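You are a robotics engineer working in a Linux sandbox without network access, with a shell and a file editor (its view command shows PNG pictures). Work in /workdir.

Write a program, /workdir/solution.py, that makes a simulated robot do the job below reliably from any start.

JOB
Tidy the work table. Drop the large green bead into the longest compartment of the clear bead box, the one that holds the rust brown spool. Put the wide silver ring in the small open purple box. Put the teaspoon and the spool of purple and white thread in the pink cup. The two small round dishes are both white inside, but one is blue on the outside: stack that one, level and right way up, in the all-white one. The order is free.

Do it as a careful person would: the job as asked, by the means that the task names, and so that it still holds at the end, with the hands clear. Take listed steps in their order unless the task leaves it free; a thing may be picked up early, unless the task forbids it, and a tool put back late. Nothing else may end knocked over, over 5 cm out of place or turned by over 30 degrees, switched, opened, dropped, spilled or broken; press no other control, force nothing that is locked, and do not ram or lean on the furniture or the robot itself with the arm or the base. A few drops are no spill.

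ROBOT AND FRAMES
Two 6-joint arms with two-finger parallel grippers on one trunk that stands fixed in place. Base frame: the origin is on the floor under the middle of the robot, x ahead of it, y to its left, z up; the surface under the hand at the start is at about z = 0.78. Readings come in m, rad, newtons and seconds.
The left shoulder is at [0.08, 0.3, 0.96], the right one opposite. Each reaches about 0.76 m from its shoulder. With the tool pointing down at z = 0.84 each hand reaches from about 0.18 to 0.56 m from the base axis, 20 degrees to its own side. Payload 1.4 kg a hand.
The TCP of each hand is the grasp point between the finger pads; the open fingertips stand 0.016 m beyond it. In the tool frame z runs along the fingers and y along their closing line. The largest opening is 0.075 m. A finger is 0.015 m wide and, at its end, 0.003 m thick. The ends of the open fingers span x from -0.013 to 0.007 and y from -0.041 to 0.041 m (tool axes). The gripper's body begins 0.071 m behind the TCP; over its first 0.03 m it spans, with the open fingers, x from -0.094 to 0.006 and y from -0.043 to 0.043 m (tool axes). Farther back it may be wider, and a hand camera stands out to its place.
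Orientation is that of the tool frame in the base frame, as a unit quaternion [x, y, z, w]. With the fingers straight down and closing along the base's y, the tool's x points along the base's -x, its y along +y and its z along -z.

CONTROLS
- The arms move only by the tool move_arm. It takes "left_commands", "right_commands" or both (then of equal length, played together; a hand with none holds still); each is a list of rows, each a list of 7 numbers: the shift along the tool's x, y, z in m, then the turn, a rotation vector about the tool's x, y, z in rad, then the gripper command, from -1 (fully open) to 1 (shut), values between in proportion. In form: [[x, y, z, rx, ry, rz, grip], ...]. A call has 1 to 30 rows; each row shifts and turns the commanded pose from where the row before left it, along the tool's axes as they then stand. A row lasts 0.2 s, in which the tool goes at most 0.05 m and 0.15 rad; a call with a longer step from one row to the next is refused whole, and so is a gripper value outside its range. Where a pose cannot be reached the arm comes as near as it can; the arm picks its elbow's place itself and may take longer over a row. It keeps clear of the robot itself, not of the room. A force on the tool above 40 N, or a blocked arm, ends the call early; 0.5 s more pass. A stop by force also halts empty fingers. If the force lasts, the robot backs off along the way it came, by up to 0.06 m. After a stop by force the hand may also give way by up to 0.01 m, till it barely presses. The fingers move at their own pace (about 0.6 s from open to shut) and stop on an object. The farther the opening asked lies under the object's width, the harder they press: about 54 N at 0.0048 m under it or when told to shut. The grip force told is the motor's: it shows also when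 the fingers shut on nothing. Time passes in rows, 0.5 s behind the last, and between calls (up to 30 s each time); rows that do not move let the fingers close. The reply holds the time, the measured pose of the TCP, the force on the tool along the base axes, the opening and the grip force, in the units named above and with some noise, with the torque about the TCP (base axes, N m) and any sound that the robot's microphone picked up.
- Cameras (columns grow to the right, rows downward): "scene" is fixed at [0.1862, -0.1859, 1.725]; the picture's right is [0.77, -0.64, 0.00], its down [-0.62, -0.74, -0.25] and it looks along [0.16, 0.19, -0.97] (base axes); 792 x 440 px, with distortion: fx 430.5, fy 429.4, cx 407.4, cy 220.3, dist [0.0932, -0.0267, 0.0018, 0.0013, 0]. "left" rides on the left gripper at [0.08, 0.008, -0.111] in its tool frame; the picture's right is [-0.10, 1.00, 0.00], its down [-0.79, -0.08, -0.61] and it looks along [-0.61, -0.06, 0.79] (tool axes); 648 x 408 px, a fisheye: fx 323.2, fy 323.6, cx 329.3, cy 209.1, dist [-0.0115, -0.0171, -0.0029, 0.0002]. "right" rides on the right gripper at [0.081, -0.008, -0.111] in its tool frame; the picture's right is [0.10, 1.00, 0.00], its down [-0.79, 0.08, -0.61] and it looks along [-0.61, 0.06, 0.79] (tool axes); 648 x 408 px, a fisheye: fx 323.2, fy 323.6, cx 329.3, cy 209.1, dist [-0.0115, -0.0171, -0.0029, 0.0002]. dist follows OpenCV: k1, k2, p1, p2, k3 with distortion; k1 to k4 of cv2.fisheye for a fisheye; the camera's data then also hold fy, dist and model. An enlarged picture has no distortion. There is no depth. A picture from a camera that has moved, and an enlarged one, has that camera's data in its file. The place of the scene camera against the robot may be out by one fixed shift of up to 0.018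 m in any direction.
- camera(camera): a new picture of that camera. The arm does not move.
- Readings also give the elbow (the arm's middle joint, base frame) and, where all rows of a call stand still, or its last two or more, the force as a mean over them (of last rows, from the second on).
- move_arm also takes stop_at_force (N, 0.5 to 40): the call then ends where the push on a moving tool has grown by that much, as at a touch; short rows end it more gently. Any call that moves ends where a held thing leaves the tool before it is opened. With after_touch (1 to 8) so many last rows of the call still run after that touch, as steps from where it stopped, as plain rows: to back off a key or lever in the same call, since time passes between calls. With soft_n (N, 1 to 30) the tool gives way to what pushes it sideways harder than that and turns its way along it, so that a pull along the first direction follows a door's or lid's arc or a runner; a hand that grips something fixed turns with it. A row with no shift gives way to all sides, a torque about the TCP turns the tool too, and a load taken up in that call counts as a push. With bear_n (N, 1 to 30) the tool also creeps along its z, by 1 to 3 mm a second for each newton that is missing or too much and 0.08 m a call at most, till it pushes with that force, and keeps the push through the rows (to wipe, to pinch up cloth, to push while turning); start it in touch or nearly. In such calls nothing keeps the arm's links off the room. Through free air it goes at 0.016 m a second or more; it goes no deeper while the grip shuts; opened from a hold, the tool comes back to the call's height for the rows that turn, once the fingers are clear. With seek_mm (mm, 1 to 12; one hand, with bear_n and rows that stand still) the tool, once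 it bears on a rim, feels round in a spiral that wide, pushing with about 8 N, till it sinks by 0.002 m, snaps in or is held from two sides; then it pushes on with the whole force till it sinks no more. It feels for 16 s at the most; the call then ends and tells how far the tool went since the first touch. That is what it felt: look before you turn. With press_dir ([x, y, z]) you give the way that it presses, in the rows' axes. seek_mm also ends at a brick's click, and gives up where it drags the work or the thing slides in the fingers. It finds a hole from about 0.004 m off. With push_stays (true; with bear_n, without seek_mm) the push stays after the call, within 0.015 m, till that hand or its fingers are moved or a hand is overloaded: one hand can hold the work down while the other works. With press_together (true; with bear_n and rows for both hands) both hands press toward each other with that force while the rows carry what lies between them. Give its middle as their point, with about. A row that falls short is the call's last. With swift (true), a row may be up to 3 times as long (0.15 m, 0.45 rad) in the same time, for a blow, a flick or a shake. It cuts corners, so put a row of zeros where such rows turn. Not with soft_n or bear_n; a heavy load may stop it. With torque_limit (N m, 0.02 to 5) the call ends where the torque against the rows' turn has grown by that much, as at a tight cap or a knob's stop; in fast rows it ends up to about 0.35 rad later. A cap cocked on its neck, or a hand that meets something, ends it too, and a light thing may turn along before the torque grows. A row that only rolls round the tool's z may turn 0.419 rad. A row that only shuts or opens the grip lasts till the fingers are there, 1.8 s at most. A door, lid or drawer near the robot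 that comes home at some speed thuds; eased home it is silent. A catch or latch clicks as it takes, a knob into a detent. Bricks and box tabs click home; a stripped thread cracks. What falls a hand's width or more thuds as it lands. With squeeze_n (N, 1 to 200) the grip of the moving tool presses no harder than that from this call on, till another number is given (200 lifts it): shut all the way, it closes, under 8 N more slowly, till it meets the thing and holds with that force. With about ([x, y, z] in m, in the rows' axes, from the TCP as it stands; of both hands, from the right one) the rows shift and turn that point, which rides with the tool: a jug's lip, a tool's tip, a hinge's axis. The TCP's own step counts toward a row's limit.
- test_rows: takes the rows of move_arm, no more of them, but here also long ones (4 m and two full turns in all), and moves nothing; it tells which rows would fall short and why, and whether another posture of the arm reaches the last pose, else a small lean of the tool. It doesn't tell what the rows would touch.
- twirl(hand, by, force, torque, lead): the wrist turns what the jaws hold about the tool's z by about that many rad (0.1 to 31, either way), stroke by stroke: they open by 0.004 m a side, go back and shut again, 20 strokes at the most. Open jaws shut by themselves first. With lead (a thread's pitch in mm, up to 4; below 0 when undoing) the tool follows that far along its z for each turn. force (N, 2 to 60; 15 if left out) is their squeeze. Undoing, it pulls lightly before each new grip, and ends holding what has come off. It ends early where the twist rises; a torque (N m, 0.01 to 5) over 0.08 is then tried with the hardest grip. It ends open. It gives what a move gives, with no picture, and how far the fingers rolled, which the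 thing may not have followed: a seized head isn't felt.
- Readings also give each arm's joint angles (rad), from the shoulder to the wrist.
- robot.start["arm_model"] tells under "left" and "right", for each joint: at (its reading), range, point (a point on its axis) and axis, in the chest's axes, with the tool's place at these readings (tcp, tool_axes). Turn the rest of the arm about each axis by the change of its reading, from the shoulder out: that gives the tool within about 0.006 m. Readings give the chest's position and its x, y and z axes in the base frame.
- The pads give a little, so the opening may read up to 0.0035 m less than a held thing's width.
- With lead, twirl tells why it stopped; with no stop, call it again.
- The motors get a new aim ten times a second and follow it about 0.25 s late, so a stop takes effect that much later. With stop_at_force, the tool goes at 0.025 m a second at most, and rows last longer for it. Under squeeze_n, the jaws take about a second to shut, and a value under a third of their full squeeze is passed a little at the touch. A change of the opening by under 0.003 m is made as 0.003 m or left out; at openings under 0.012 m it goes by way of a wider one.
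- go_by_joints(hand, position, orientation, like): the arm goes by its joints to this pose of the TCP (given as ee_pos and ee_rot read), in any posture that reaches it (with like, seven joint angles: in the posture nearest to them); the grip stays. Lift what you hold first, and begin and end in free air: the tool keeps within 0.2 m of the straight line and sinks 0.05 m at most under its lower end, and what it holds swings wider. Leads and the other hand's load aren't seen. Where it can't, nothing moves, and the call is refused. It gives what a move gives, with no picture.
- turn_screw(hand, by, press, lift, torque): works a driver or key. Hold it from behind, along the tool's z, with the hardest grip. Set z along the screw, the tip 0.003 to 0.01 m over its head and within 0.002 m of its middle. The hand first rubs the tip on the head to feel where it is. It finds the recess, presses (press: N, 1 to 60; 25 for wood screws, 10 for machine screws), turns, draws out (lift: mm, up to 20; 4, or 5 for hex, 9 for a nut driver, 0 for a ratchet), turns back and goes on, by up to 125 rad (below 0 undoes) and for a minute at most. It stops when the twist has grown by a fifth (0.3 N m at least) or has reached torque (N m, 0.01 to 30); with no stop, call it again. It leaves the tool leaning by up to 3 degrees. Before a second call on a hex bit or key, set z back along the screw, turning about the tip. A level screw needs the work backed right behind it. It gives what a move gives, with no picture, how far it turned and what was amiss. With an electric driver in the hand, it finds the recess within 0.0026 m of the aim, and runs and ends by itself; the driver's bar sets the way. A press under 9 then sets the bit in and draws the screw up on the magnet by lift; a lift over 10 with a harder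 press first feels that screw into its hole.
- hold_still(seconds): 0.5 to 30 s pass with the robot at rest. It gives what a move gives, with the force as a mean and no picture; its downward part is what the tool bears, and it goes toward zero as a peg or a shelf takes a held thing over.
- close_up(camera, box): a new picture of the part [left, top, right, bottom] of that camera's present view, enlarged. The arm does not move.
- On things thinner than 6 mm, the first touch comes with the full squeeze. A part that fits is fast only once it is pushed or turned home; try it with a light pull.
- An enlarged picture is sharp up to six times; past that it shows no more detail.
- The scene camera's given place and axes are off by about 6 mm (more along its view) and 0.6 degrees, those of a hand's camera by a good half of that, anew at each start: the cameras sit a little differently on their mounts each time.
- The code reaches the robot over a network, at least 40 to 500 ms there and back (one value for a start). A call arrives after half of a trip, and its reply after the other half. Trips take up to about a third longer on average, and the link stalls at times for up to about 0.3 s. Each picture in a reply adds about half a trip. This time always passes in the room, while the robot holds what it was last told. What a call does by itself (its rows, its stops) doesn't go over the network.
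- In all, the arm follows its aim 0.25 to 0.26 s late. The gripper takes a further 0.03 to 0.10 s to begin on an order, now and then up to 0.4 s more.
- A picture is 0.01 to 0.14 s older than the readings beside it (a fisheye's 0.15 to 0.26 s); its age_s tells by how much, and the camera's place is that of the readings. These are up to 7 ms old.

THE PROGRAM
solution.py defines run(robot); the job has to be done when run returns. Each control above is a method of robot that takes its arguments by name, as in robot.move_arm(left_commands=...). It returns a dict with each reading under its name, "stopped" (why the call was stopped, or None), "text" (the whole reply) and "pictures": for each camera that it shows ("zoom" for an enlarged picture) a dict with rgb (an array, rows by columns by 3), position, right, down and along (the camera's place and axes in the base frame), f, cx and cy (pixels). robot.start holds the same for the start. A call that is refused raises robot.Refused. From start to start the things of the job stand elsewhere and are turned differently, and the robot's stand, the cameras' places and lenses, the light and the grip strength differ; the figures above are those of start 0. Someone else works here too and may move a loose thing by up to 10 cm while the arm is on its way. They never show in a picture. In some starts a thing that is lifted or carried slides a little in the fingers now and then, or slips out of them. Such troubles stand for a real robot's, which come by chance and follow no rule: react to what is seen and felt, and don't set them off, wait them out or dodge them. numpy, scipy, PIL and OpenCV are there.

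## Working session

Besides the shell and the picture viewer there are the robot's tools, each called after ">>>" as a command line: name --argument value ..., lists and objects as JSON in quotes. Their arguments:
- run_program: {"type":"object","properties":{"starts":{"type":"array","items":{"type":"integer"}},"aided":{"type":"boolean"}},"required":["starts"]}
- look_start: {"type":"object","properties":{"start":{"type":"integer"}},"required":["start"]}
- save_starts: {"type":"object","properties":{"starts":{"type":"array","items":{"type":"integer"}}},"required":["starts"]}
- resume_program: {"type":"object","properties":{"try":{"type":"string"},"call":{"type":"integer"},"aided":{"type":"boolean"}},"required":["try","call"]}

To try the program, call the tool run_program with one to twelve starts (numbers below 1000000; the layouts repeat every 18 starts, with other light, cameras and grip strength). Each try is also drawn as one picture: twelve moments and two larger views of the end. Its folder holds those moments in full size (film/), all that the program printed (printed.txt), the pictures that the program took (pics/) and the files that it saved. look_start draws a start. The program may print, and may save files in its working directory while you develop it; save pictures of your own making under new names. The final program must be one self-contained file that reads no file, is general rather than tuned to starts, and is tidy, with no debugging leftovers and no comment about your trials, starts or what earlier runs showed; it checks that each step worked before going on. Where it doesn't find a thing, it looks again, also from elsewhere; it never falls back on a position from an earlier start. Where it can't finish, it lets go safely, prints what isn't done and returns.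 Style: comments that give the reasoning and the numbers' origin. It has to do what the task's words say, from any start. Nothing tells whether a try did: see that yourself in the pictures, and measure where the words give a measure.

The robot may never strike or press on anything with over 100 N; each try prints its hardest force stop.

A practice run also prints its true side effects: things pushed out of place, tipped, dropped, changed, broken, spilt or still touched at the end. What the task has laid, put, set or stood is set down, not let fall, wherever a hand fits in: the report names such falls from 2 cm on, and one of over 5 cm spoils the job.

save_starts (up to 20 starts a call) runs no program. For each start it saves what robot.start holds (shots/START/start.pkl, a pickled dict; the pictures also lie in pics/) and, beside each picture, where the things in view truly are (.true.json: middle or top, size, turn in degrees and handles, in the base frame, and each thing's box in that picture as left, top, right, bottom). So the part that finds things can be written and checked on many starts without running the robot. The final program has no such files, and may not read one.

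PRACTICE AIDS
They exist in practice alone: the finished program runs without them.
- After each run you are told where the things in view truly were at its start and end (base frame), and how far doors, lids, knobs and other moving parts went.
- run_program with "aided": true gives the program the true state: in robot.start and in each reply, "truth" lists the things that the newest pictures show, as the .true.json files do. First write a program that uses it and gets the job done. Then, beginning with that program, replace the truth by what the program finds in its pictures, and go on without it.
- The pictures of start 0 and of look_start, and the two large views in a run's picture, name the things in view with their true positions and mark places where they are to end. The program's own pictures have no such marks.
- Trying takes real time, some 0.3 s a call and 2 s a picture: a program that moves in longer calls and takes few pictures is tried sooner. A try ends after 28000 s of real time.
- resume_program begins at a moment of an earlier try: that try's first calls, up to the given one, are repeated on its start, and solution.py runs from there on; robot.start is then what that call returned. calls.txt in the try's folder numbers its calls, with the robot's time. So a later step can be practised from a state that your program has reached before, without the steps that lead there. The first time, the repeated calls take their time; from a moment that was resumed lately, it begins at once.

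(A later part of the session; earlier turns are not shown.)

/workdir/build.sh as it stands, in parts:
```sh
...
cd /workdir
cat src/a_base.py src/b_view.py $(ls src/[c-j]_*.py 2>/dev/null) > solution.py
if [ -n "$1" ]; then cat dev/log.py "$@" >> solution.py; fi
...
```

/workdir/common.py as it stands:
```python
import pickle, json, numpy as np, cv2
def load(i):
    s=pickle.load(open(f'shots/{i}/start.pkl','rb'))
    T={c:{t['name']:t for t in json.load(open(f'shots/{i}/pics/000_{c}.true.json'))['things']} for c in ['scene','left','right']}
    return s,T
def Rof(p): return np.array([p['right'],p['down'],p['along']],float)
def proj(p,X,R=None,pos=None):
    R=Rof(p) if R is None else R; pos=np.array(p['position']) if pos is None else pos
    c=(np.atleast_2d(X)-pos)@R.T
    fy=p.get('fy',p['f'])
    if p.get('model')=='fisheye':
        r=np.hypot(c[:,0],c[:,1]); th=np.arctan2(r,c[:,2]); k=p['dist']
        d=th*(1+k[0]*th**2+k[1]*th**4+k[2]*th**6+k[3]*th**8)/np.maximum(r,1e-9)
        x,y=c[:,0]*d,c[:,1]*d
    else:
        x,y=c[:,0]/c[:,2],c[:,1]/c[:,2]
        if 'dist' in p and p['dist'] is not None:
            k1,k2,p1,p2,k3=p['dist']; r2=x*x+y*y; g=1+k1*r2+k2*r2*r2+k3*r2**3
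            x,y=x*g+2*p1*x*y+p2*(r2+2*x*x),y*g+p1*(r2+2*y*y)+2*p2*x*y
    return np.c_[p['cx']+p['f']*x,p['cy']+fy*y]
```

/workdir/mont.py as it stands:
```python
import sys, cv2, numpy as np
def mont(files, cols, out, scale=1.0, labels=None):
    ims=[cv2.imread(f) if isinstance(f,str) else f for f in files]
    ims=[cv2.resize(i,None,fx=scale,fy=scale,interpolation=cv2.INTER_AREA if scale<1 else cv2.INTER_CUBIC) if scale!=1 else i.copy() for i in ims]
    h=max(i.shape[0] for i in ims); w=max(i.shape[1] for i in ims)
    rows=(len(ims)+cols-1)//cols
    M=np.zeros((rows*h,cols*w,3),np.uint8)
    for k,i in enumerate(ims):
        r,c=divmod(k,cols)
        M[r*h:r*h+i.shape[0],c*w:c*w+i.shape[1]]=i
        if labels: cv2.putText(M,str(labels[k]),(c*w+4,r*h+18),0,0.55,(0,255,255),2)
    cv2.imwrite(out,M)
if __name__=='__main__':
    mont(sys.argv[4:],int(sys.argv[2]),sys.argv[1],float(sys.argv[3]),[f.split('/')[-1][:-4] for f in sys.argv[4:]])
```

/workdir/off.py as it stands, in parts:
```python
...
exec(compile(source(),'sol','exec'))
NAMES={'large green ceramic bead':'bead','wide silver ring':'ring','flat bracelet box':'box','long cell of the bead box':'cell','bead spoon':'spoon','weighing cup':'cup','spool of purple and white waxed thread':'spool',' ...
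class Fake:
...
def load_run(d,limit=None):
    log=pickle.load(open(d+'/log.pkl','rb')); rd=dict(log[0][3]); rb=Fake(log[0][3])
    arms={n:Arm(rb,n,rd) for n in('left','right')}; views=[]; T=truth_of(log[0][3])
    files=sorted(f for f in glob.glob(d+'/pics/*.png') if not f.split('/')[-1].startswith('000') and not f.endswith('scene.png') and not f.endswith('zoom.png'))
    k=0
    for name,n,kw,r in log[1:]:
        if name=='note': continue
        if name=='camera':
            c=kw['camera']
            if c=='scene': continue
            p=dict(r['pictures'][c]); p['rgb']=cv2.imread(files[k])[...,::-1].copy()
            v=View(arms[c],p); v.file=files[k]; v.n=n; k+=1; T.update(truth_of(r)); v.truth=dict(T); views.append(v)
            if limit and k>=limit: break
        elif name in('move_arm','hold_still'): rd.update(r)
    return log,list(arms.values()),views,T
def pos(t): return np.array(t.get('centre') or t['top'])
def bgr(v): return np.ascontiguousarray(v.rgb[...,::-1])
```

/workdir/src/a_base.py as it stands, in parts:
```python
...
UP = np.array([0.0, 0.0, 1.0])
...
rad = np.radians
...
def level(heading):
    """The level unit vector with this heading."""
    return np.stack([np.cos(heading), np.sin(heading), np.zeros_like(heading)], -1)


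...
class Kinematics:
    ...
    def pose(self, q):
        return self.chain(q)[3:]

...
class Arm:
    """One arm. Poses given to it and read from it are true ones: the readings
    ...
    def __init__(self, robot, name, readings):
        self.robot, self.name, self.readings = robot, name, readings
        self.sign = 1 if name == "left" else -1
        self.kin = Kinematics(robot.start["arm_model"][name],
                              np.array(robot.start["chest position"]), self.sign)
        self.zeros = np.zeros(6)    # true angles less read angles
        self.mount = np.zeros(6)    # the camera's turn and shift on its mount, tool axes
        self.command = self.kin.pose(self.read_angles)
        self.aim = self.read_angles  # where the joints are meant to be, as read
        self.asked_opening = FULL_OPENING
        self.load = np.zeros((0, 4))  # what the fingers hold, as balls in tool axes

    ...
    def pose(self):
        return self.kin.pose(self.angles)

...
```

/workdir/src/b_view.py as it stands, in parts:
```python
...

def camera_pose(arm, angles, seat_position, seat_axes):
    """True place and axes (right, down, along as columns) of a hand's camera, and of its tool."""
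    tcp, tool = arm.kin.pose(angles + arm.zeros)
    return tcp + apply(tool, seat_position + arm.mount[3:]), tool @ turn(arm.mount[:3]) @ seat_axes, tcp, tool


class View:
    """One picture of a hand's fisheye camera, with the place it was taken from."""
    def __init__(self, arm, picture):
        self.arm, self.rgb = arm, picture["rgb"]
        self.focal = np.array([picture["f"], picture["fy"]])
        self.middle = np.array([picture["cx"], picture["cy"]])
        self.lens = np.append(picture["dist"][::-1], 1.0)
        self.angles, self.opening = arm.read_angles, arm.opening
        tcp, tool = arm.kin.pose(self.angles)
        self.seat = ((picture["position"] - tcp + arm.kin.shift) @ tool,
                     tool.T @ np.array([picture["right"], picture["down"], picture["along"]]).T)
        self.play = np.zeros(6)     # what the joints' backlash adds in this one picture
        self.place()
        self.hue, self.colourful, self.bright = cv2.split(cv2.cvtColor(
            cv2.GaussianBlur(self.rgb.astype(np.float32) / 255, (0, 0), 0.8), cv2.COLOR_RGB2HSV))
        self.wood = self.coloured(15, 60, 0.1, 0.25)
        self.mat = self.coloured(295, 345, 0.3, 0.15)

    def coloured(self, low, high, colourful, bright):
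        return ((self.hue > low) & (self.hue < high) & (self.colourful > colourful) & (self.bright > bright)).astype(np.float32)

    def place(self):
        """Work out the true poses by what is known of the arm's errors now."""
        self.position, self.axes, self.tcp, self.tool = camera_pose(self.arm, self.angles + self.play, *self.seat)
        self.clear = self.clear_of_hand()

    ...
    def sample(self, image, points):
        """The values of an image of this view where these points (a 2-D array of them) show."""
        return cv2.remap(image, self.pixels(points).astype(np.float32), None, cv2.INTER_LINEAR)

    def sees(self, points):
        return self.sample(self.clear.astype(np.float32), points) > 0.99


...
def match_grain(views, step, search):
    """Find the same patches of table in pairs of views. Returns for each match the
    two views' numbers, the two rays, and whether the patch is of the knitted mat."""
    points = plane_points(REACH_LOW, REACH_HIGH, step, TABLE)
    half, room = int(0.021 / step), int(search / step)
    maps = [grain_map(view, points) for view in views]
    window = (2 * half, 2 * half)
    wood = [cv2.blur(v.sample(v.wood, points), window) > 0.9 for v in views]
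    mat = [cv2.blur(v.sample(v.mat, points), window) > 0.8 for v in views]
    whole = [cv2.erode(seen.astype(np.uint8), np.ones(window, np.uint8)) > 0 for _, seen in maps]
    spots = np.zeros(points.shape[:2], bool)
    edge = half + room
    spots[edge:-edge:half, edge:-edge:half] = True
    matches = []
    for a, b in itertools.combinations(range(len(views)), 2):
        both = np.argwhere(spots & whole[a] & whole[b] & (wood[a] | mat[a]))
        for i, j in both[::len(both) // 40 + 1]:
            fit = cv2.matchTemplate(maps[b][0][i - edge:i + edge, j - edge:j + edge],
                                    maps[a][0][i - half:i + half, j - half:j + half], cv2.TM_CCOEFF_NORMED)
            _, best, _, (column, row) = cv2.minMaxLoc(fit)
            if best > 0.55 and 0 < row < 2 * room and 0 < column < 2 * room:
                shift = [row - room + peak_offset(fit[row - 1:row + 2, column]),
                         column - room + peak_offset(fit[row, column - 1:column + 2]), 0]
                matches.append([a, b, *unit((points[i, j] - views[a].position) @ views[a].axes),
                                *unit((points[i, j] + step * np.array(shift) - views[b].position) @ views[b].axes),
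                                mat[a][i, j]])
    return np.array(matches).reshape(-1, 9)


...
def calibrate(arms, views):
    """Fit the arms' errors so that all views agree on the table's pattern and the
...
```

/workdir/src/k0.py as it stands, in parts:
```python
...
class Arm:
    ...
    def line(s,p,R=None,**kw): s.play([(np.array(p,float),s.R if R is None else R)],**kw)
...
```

View /workdir/v/a.png

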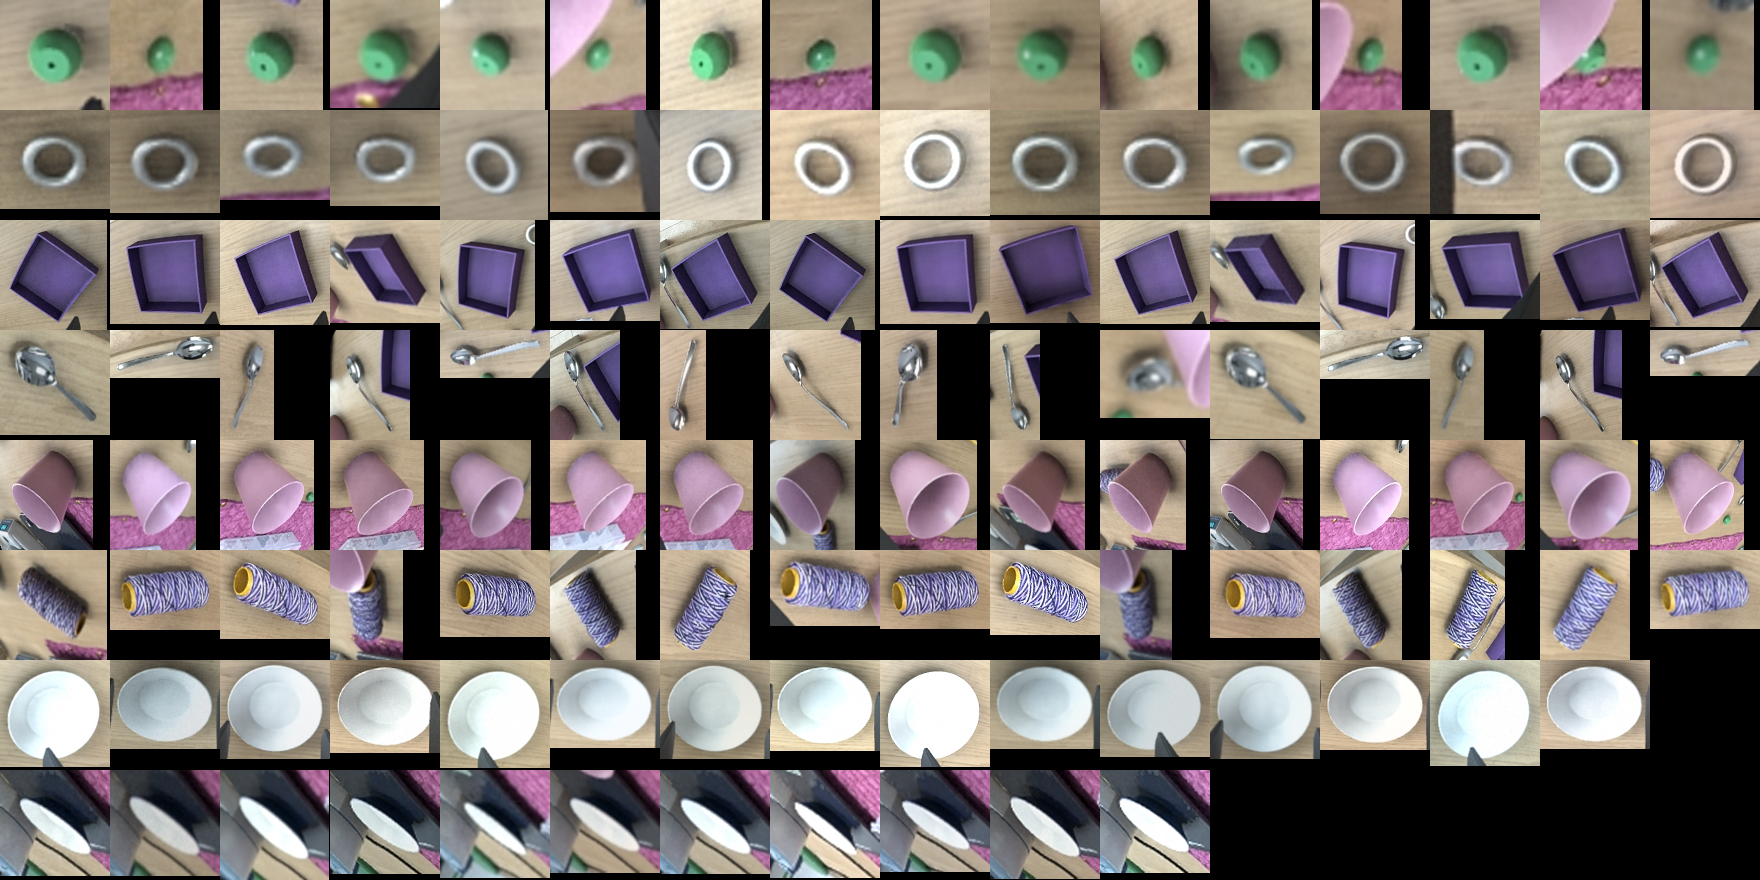

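```bash
cd /workdir && python3 -c "import matplotlib; print(matplotlib.__version__)"; cat > t7.py <<'EOF'
exec(open('off.py').read())
from common import load
import collections
S=collections.defaultdict(list); rng=np.random.default_rng(0)
def feat(v):
    w=(v.wood>0)&v.clear; med=np.median(v.rgb[w],0)
    L=np.log((cv2.GaussianBlur(v.rgb.astype(np.float32),(0,0),.8)+8)/(med+8).astype(np.float32))
    return np.dstack([L[...,0]-L[...,1],L[...,2]-L[...,1],L.mean(2)]),w
def add(k,x,n=40):
    if len(x): S[k].append(x[rng.integers(len(x),size=n)])
for i in range(58):
    s,T=load(i); rd=dict(s)
    for n in('left','right'):
        v=View(Arm(Fake(s),n,rd),s['pictures'][n]); F,w=feat(v)
        add('wood',F[cv2.erode(w.astype(np.uint8),np.ones((5,5)))>0]); m=cv2.erode(((v.mat>0)&v.clear).astype(np.uint8),np.ones((5,5)))>0
        for k,t in T[n].items():
            if k in NAMES and 'box' in t:
                l,tp,r,b=t['box']; m[max(tp,0):max(b,0),max(l,0):max(r,0)]=False
                if l<5 or tp<5 or r>643 or b>400 or v.clear[tp:b,l:r].mean()<0.95: continue
                cx,cy,h,ww=(l+r)//2,(tp+b)//2,(b-tp)//6+1,(r-l)//6+1
                if NAMES[k] in('ring','spoon'): continue
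                if NAMES[k] in('box','cup','white'): h=int(h*1.5); ww=int(ww*1.5)
                add(NAMES[k],F[cy-h:cy+h,cx-ww:cx+ww].reshape(-1,3),100)
        add('mat',F[m])
        o=(v.coloured(0,18,0.45,0.3)>0)&v.clear; add('rust',F[cv2.erode(o.astype(np.uint8),np.ones((3,3)))>0])
im=np.full((900,1800,3),255,np.uint8)
C=dict(wood=(0,140,200),mat=(200,0,200),bead=(0,200,0),box=(140,0,60),cup=(170,140,255),spool=(255,130,0),white=(120,120,120),blue=(0,0,0),rust=(0,0,255))
for g in np.arange(-1.2,1.21,.2):
    x=int(450+g*360); cv2.line(im,(x,0),(x,899),(220,220,220)); cv2.line(im,(0,900-x),(1799,900-x),(220,220,220)); cv2.putText(im,'%.1f'%g,(x,890),0,.4,(0,0,0)); cv2.putText(im,'%.1f'%g,(0,900-x),0,.4,(0,0,0))
for g in np.arange(-2,.6,.25): x=int(1600+g*300); cv2.line(im,(x,0),(x,899),(220,220,220)); cv2.putText(im,'%.2f'%g,(x,890),0,.4,(0,0,0))
for k,v in S.items():
    x=np.concatenate(v); print(k,np.percentile(x,[5,50,95],axis=0).T.round(2).tolist())
    for a,b,l in x: cv2.circle(im,(int(450+a*360),int(450-b*360)),0,C[k]); cv2.circle(im,(int(1600+l*300),int(450-b*360)),0,C[k])
cv2.imwrite('v/a.png',im)
EOF
python3 t7.py
```

```text
wood [[-0.03, -0.0, 0.02], [-0.03, 0.0, 0.06], [-0.3, -0.0, 0.21]]
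bead [[-0.7, -0.62, -0.45], [-0.21, -0.15, -0.07], [-0.71, -0.34, 0.02]]
cup [[0.07, 0.12, 0.22], [0.22, 0.31, 0.37], [-0.42, -0.03, 0.18]]
mat [[0.34, 0.4, 0.47], [0.49, 0.53, 0.58], [-0.83, -0.17, 0.09]]
box [[0.03, 0.06, 0.16], [0.6, 0.66, 0.76], [-1.12, -0.27, -0.12]]
blue [[-0.51, -0.12, -0.06], [0.16, 0.19, 0.59], [-1.85, 0.48, 0.59]]
white [[-0.16, -0.14, -0.05], [0.12, 0.17, 0.19], [0.05, 0.25, 0.35]]
spool [[-0.12, -0.08, 0.0], [0.29, 0.43, 0.57], [-0.92, -0.2, 0.11]]
rust [[0.42, 0.44, 0.48], [0.05, 0.11, 0.14], [-0.5, -0.38, -0.31]]Traceback (most recent call last):
  File "<string>", line 1, in <module>
    import matplotlib; print(matplotlib.__version__)
    ^^^^^^^^^^^^^^^^^
ModuleNotFoundError: No module named 'matplotlib'
```

View /workdir/v/a.png

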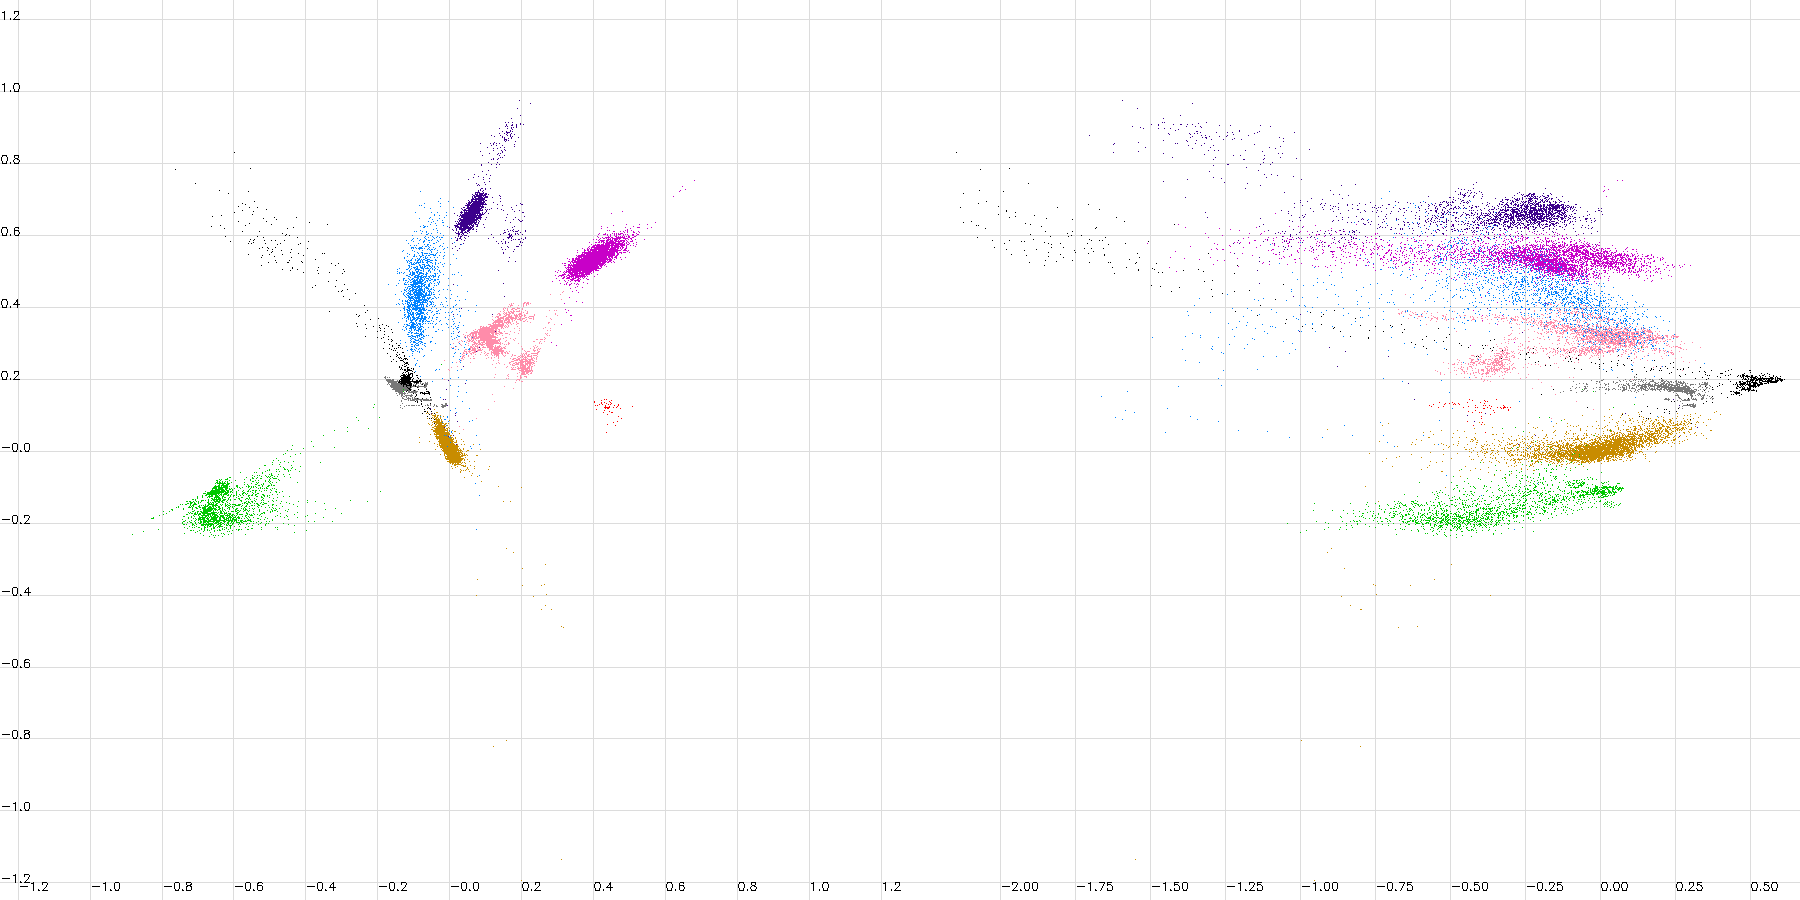

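```bash
cd /workdir && python3 - <<'EOF'
s=open('src/b_view.py').read()
a=s.index("        self.hue, self.colourful"); b=s.index("    def place(self)")
s=s[:a]+'''        self.tint, self.light = self.balanced_colours()
        self.classes = {}

    def balanced_colours(self):
        """Each pixel's tint (log red and log blue over green) and log brightness, with
        the wood as zero: that takes out the camera's cast and exposure."""
        smooth = cv2.GaussianBlur(self.rgb.astype(np.float32), (0, 0), 0.8) + 8
        hue, saturation, value = cv2.split(cv2.cvtColor(smooth, cv2.COLOR_RGB2HSV))
        wood = self.clear & (hue > 20) & (hue < 55) & (saturation > 0.1) & (saturation < 0.4) & (value > 70)
        if wood.sum() > 4000 or self.arm.wood is None:
            self.arm.wood = np.median(smooth[wood if wood.any() else self.clear], 0)
        logs = np.log(smooth / self.arm.wood)
        return logs[..., ::2] - logs[..., 1:2], logs.mean(2)

    def colour(self, name):
        """For each pixel how surely it is of this colour, from 0 to 1."""
        if not self.classes:
            weights = {key: sum(np.exp(-((self.tint - np.float32(tint)) ** 2).sum(2) / (2 * 0.07 ** 2))
                                for tint in tints) for key, tints in TINTS.items()}
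            total = sum(weights.values()) + 1e-12
            self.classes = {key: weight / total for key, weight in weights.items()}
            lit = np.clip((self.light + 0.75) / 0.3, 0, 1)
            grey = self.classes.pop("grey")
            # Bare metal has no colour of its own; it is paler or brighter than what lies round it.
            paler = self.tint @ np.float32([-0.58, 0.81])
            shine = above_surround(paler) / 0.2 + np.maximum(above_surround(self.light), 0) / 0.6
            self.classes.update(white=grey * lit, black=(grey + self.classes["navy"]) * (1 - lit),
                                silver=np.clip(shine, 0, 1) * (grey + self.classes["wood"]))
        return self.classes[name]

'''+s[b:]
s=s.replace('''def camera_pose(''','''# Tints of the things, as View.balanced_colours gives them; several where shade changes them.
TINTS = {
    "wood": [(0.0, 0.0)], "grey": [(-0.13, 0.18)], "green": [(-0.62, -0.15), (-0.45, -0.08)],
    "pink": [(0.12, 0.31), (0.21, 0.24)], "mat": [(0.40, 0.53)], "rust": [(0.44, 0.11), (0.55, 0.0)],
    "purple": [(0.06, 0.66), (0.16, 0.87), (0.16, 0.60)], "thread": [(-0.08, 0.42), (-0.07, 0.54)],
    "navy": [(-0.5, 0.58), (-0.35, 0.45)], "yellow": [(0.1, -0.4), (0.25, -0.6)]}


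def above_surround(image):
    steps = np.clip(image * 100 + 128, 0, 255).astype(np.uint8)
    return image - (cv2.medianBlur(steps, 81).astype(np.float32) - 127.5) / 100


def camera_pose(''')
s=s.replace("v.sample(v.wood,",'v.sample(v.colour("wood"),').replace("v.sample(v.mat,",'v.sample(v.colour("mat"),').replace('window) > 0.9 for','window) > 0.8 for')
open('src/b_view.py','w').write(s)
s=open('src/a_base.py').read()
s=s.replace("""        self.command = self.kin.pose(self.read_angles)
""","""        self.wood = None            # the table's colour in this hand's camera
        self.command = self.kin.pose(self.read_angles)
""",1)
open('src/a_base.py','w').write(s)
s=open('off.py').read()
s+='''
def calibrated(d):
    import os
    log,arms,views,T=load_run(d,22); f=d+'/cal.pkl'
    if not os.path.exists(f):
        calibrate(arms,views); pickle.dump(([(a.zeros,a.mount,a.kin.shift) for a in arms],[v.play for v in views]),open(f,'wb'))
    A,P=pickle.load(open(f,'rb'))
    for a,x in zip(arms,A): a.zeros,a.mount,a.kin.shift=x
    for v,p in zip(views,P): v.play=p; v.place()
    return log,arms,views,T
PAL=dict(wood=(60,110,140),white=(255,255,255),green=(0,255,0),pink=(190,160,255),mat=(160,0,160),rust=(0,60,255),purple=(200,0,80),thread=(255,200,0),navy=(255,0,0),yellow=(0,255,255),black=(40,40,40))
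def classpic(v):
    return (np.clip(sum(v.colour(k)[...,None]*np.float32(c) for k,c in PAL.items()),0,255)*v.clear[...,None]).astype(np.uint8)
'''
open('off.py','w').write(s)
EOF
cat > t8.py <<'EOF'
exec(open('off.py').read())
ims=[]
for d,k in (('007_start2',6),('007_start2',4),('007_start0',10),('007_start7',16),('007_start9',17)):
    log,arms,views,T=calibrated('runs/'+d); v=views[k]
    ims+=[bgr(v),classpic(v),cv2.cvtColor((v.colour('silver')*255).astype(np.uint8),cv2.COLOR_GRAY2BGR)]
mont(ims,3,'v/a.png',0.95)
EOF
python3 t8.py
```

```text
(no output)
```

View /workdir/v/a.png

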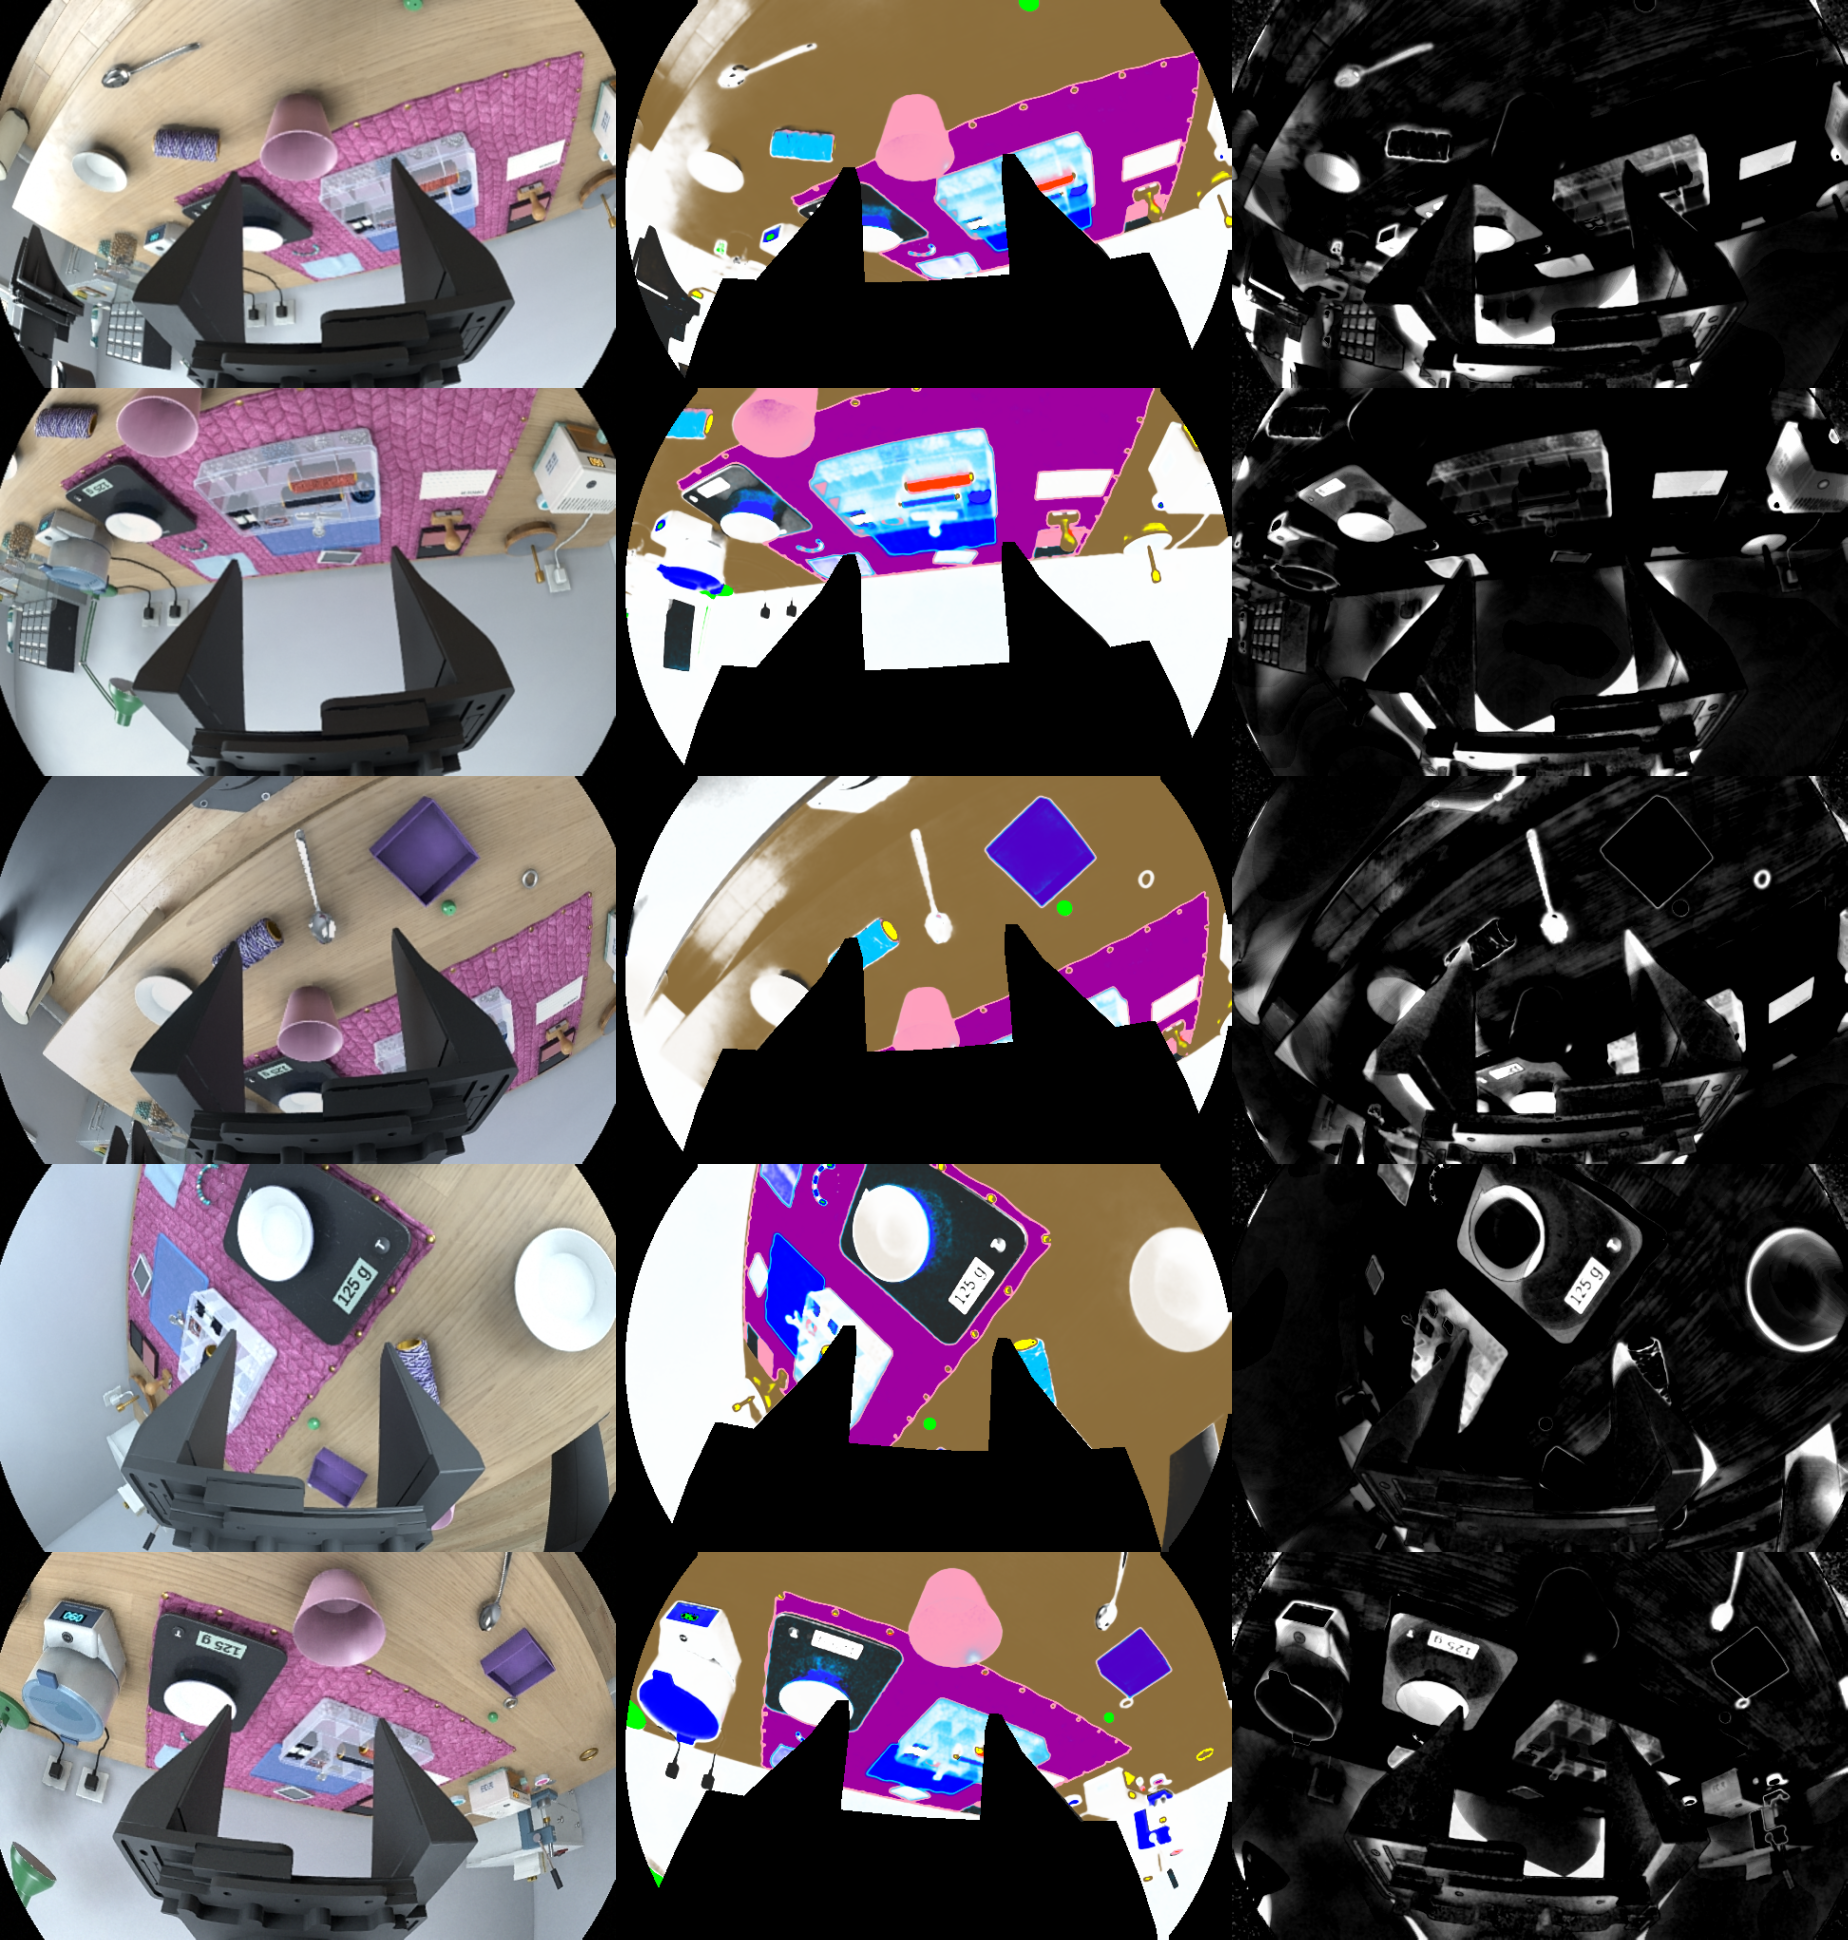

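```bash
cd /workdir && cat > t9.py <<'EOF'
exec(open('off.py').read())
ims=[]
def rect(v,t,half,z,step=0.00025,hy=None):
    c=pos(t); h=rad(t['yaw']); x,y=np.meshgrid(np.arange(-half,half,step),np.arange(-(hy or half),hy or half,step))
    P=c*[1,1,0]+x[...,None]*level(h)+y[...,None]*level(h+np.pi/2)+z*UP
    im=v.sample(bgr(v),P); 
    for g in np.arange(-half,half,0.01): cv2.line(im,(int((g+half)/step),0),(int((g+half)/step),8 if abs(g)>1e-6 else 25),(0,0,255))
    for g in np.arange(-(hy or half),hy or half,0.01): cv2.line(im,(0,int((g+(hy or half))/step)),(8 if abs(g)>1e-6 else 25,int((g+(hy or half))/step)),(0,0,255))
    d=v.position-(c*[1,1,0]+z*UP); cv2.putText(im,'cam %.2f %.2f %.2f'%(d@level(h),d@level(h+np.pi/2),d[2]),(10,im.shape[0]-8),0,.5,(0,255,255))
    return im
for d in ('007_start0','007_start7','007_start9'):
    log,arms,views,T=calibrated('runs/'+d); t=T['spoon']
    vs=sorted([v for v in views if v.sees((pos(t)+np.outer([-.07,0,.07],level(rad(t['yaw']))))[None]).all()],key=lambda v:np.linalg.norm(v.position-pos(t)))
    ims+=[rect(v,t,0.08,0.78,hy=0.03) for v in vs[:6]]
    for k in ('bead box','bead scale','spool of rust brown waxed thread','cell','ultrasonic cleaner','blue'): print(d,k,{a:b for a,b in T.get(k,{}).items() if a not in('box','name')})
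mont(ims,3,'v/a.png')
EOF
python3 t9.py
```

```text
007_start0 bead box {}
007_start0 bead scale {'centre': [0.64, -0.135, 0.793], 'size': [0.17, 0.22, 0.018], 'yaw': -90.0, 'tilt': 0, 'foot_top_z': [0.784, 0.802]}
007_start0 spool of rust brown waxed thread {}
007_start0 cell {'top': [0.66, 0.15, 0.786], 'size': [0.23, 0.04], 'yaw': -90.0}
007_start0 ultrasonic cleaner {'centre': [0.666, -0.34, 0.833], 'size': [0.152, 0.204, 0.107], 'yaw': -90.0, 'tilt': 0, 'foot_top_z': [0.78, 0.887]}
007_start0 blue {'centre': [0.658, -0.135, 0.814], 'size': [0.11, 0.11, 0.024], 'yaw': -90.0, 'tilt': 0, 'foot_top_z': [0.802, 0.826]}
007_start7 bead box {}
007_start7 bead scale {'centre': [0.74, -0.085, 0.793], 'size': [0.17, 0.22, 0.018], 'yaw': -90.0, 'tilt': 0, 'foot_top_z': [0.784, 0.802]}
007_start7 spool of rust brown waxed thread {}
007_start7 cell {'top': [0.76, 0.2, 0.786], 'size': [0.23, 0.04], 'yaw': -90.0}
007_start7 ultrasonic cleaner {'centre': [0.766, -0.29, 0.833], 'size': [0.152, 0.204, 0.107], 'yaw': -90.0, 'tilt': 0, 'foot_top_z': [0.78, 0.887]}
007_start7 blue {'centre': [0.758, -0.085, 0.814], 'size': [0.11, 0.11, 0.024], 'yaw': -90.0, 'tilt': 0, 'foot_top_z': [0.802, 0.826]}
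007_start9 bead box {}
007_start9 bead scale {'centre': [0.69, -0.135, 0.793], 'size': [0.17, 0.22, 0.018], 'yaw': -90.0, 'tilt': 0, 'foot_top_z': [0.784, 0.802]}
007_start9 spool of rust brown waxed thread {}
007_start9 cell {'top': [0.71, 0.15, 0.786], 'size': [0.23, 0.04], 'yaw': -90.0}
007_start9 ultrasonic cleaner {'centre': [0.716, -0.34, 0.833], 'size': [0.152, 0.204, 0.107], 'yaw': -90.0, 'tilt': 0, 'foot_top_z': [0.78, 0.887]}
007_start9 blue {'centre': [0.708, -0.135, 0.814], 'size': [0.11, 0.11, 0.024], 'yaw': -90.0, 'tilt': 0, 'foot_top_z': [0.802, 0.826]}
```

View /workdir/v/a.png

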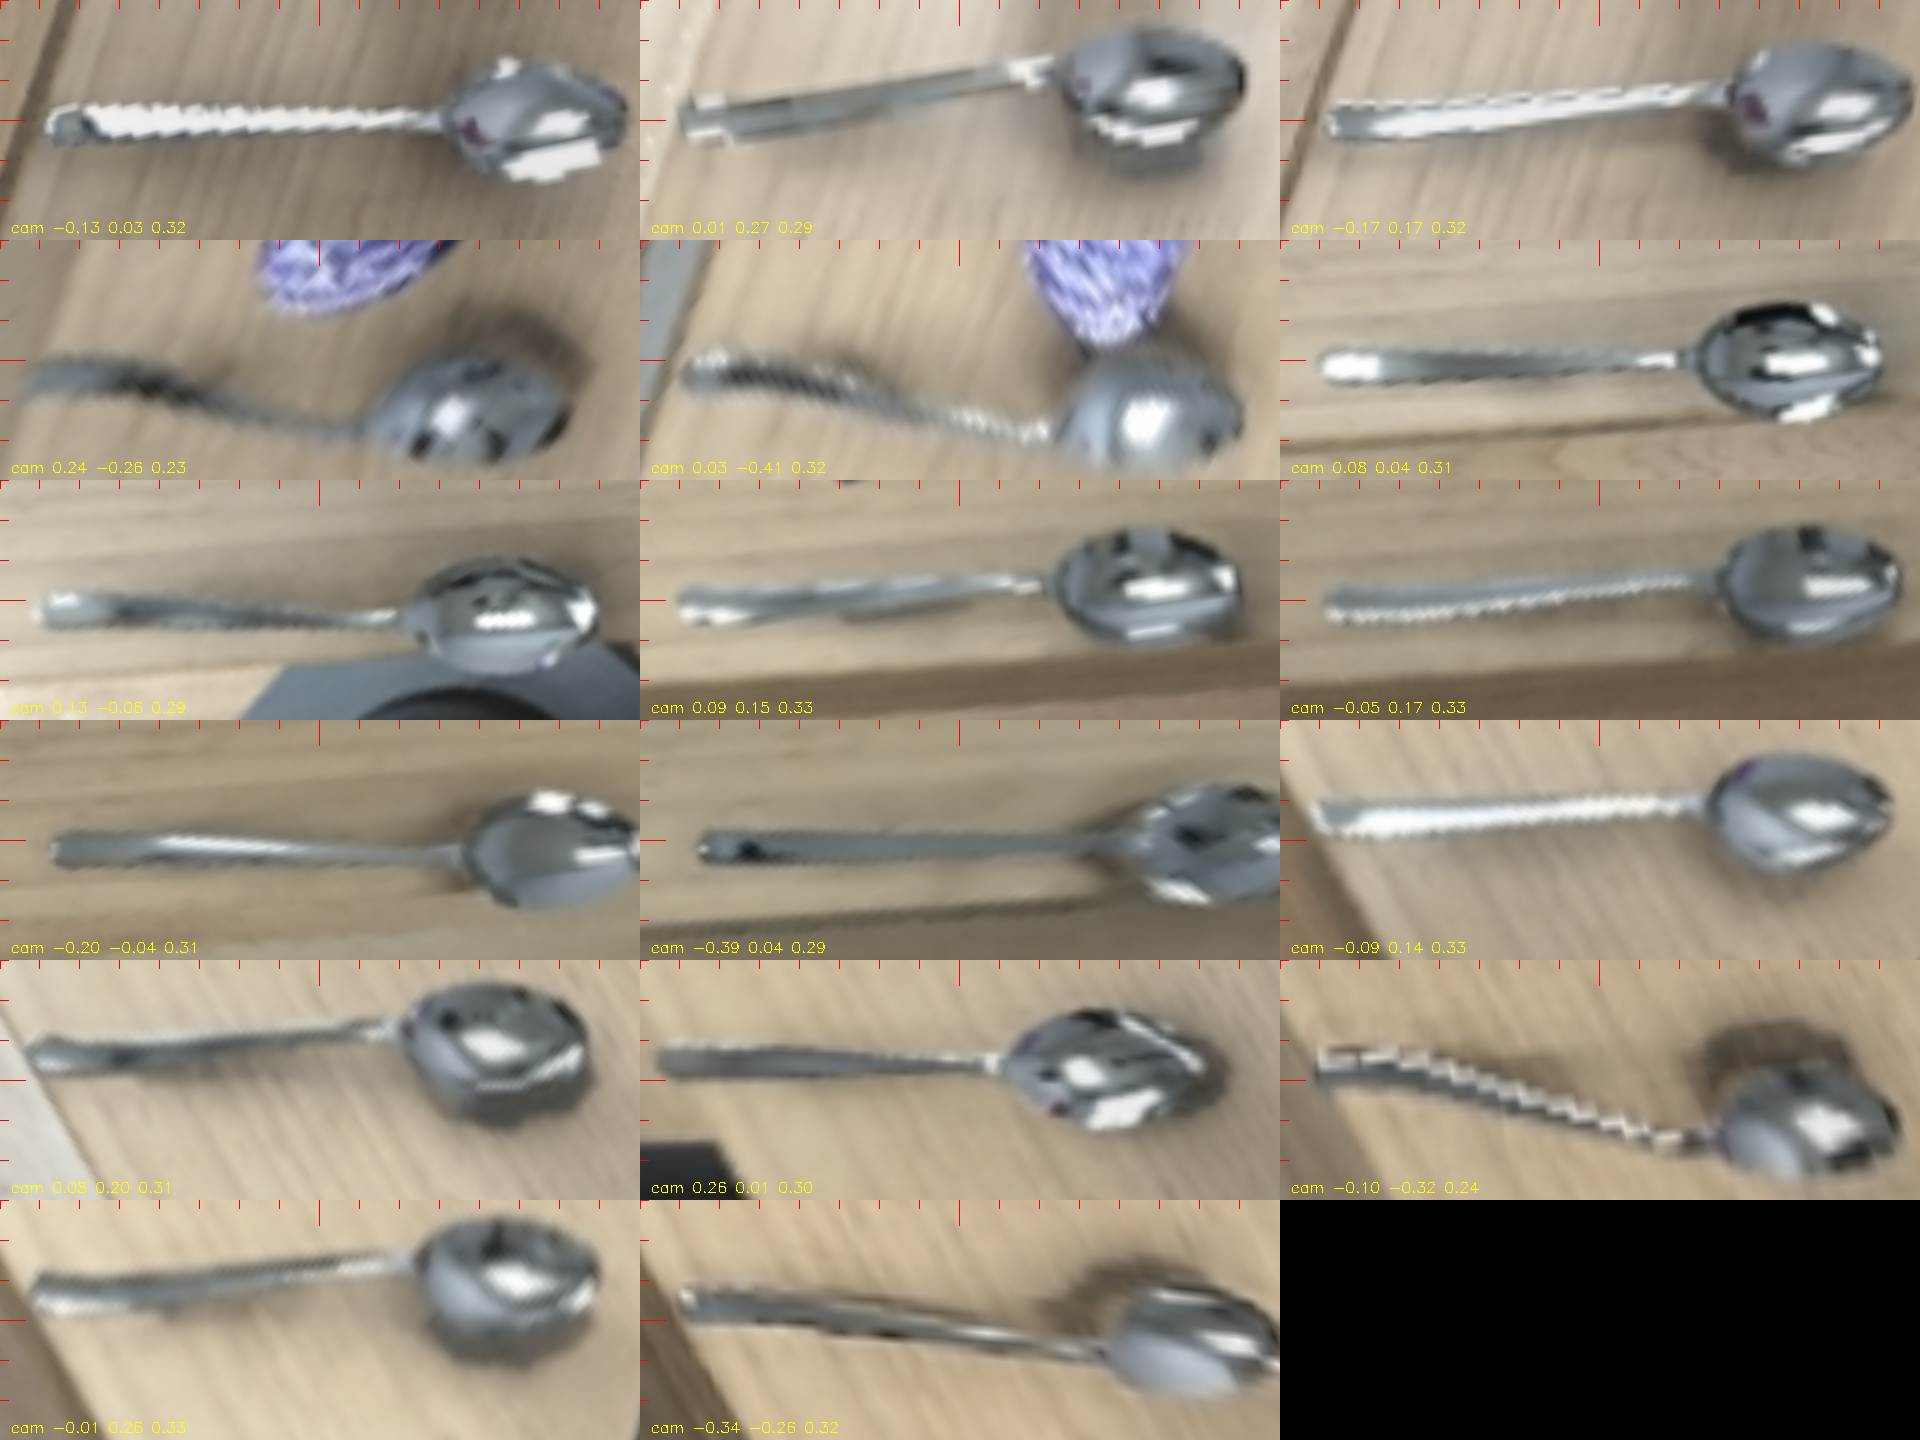

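```bash
cd /workdir && cat > t10.py <<'EOF'
exec(open('t9.py').read().split("for d in")[0])
for d,ks in (('007_start0',(4,5,7)),('007_start9',(4,7,18))):
    log,arms,views,T=calibrated('runs/'+d); t=T['cell']
    ims+=[rect(views[k],t,0.16,0.82,step=0.0005,hy=0.16) for k in ks]
mont(ims,3,'v/a.png')
EOF
python3 t10.py
```

```text
(no output)
```

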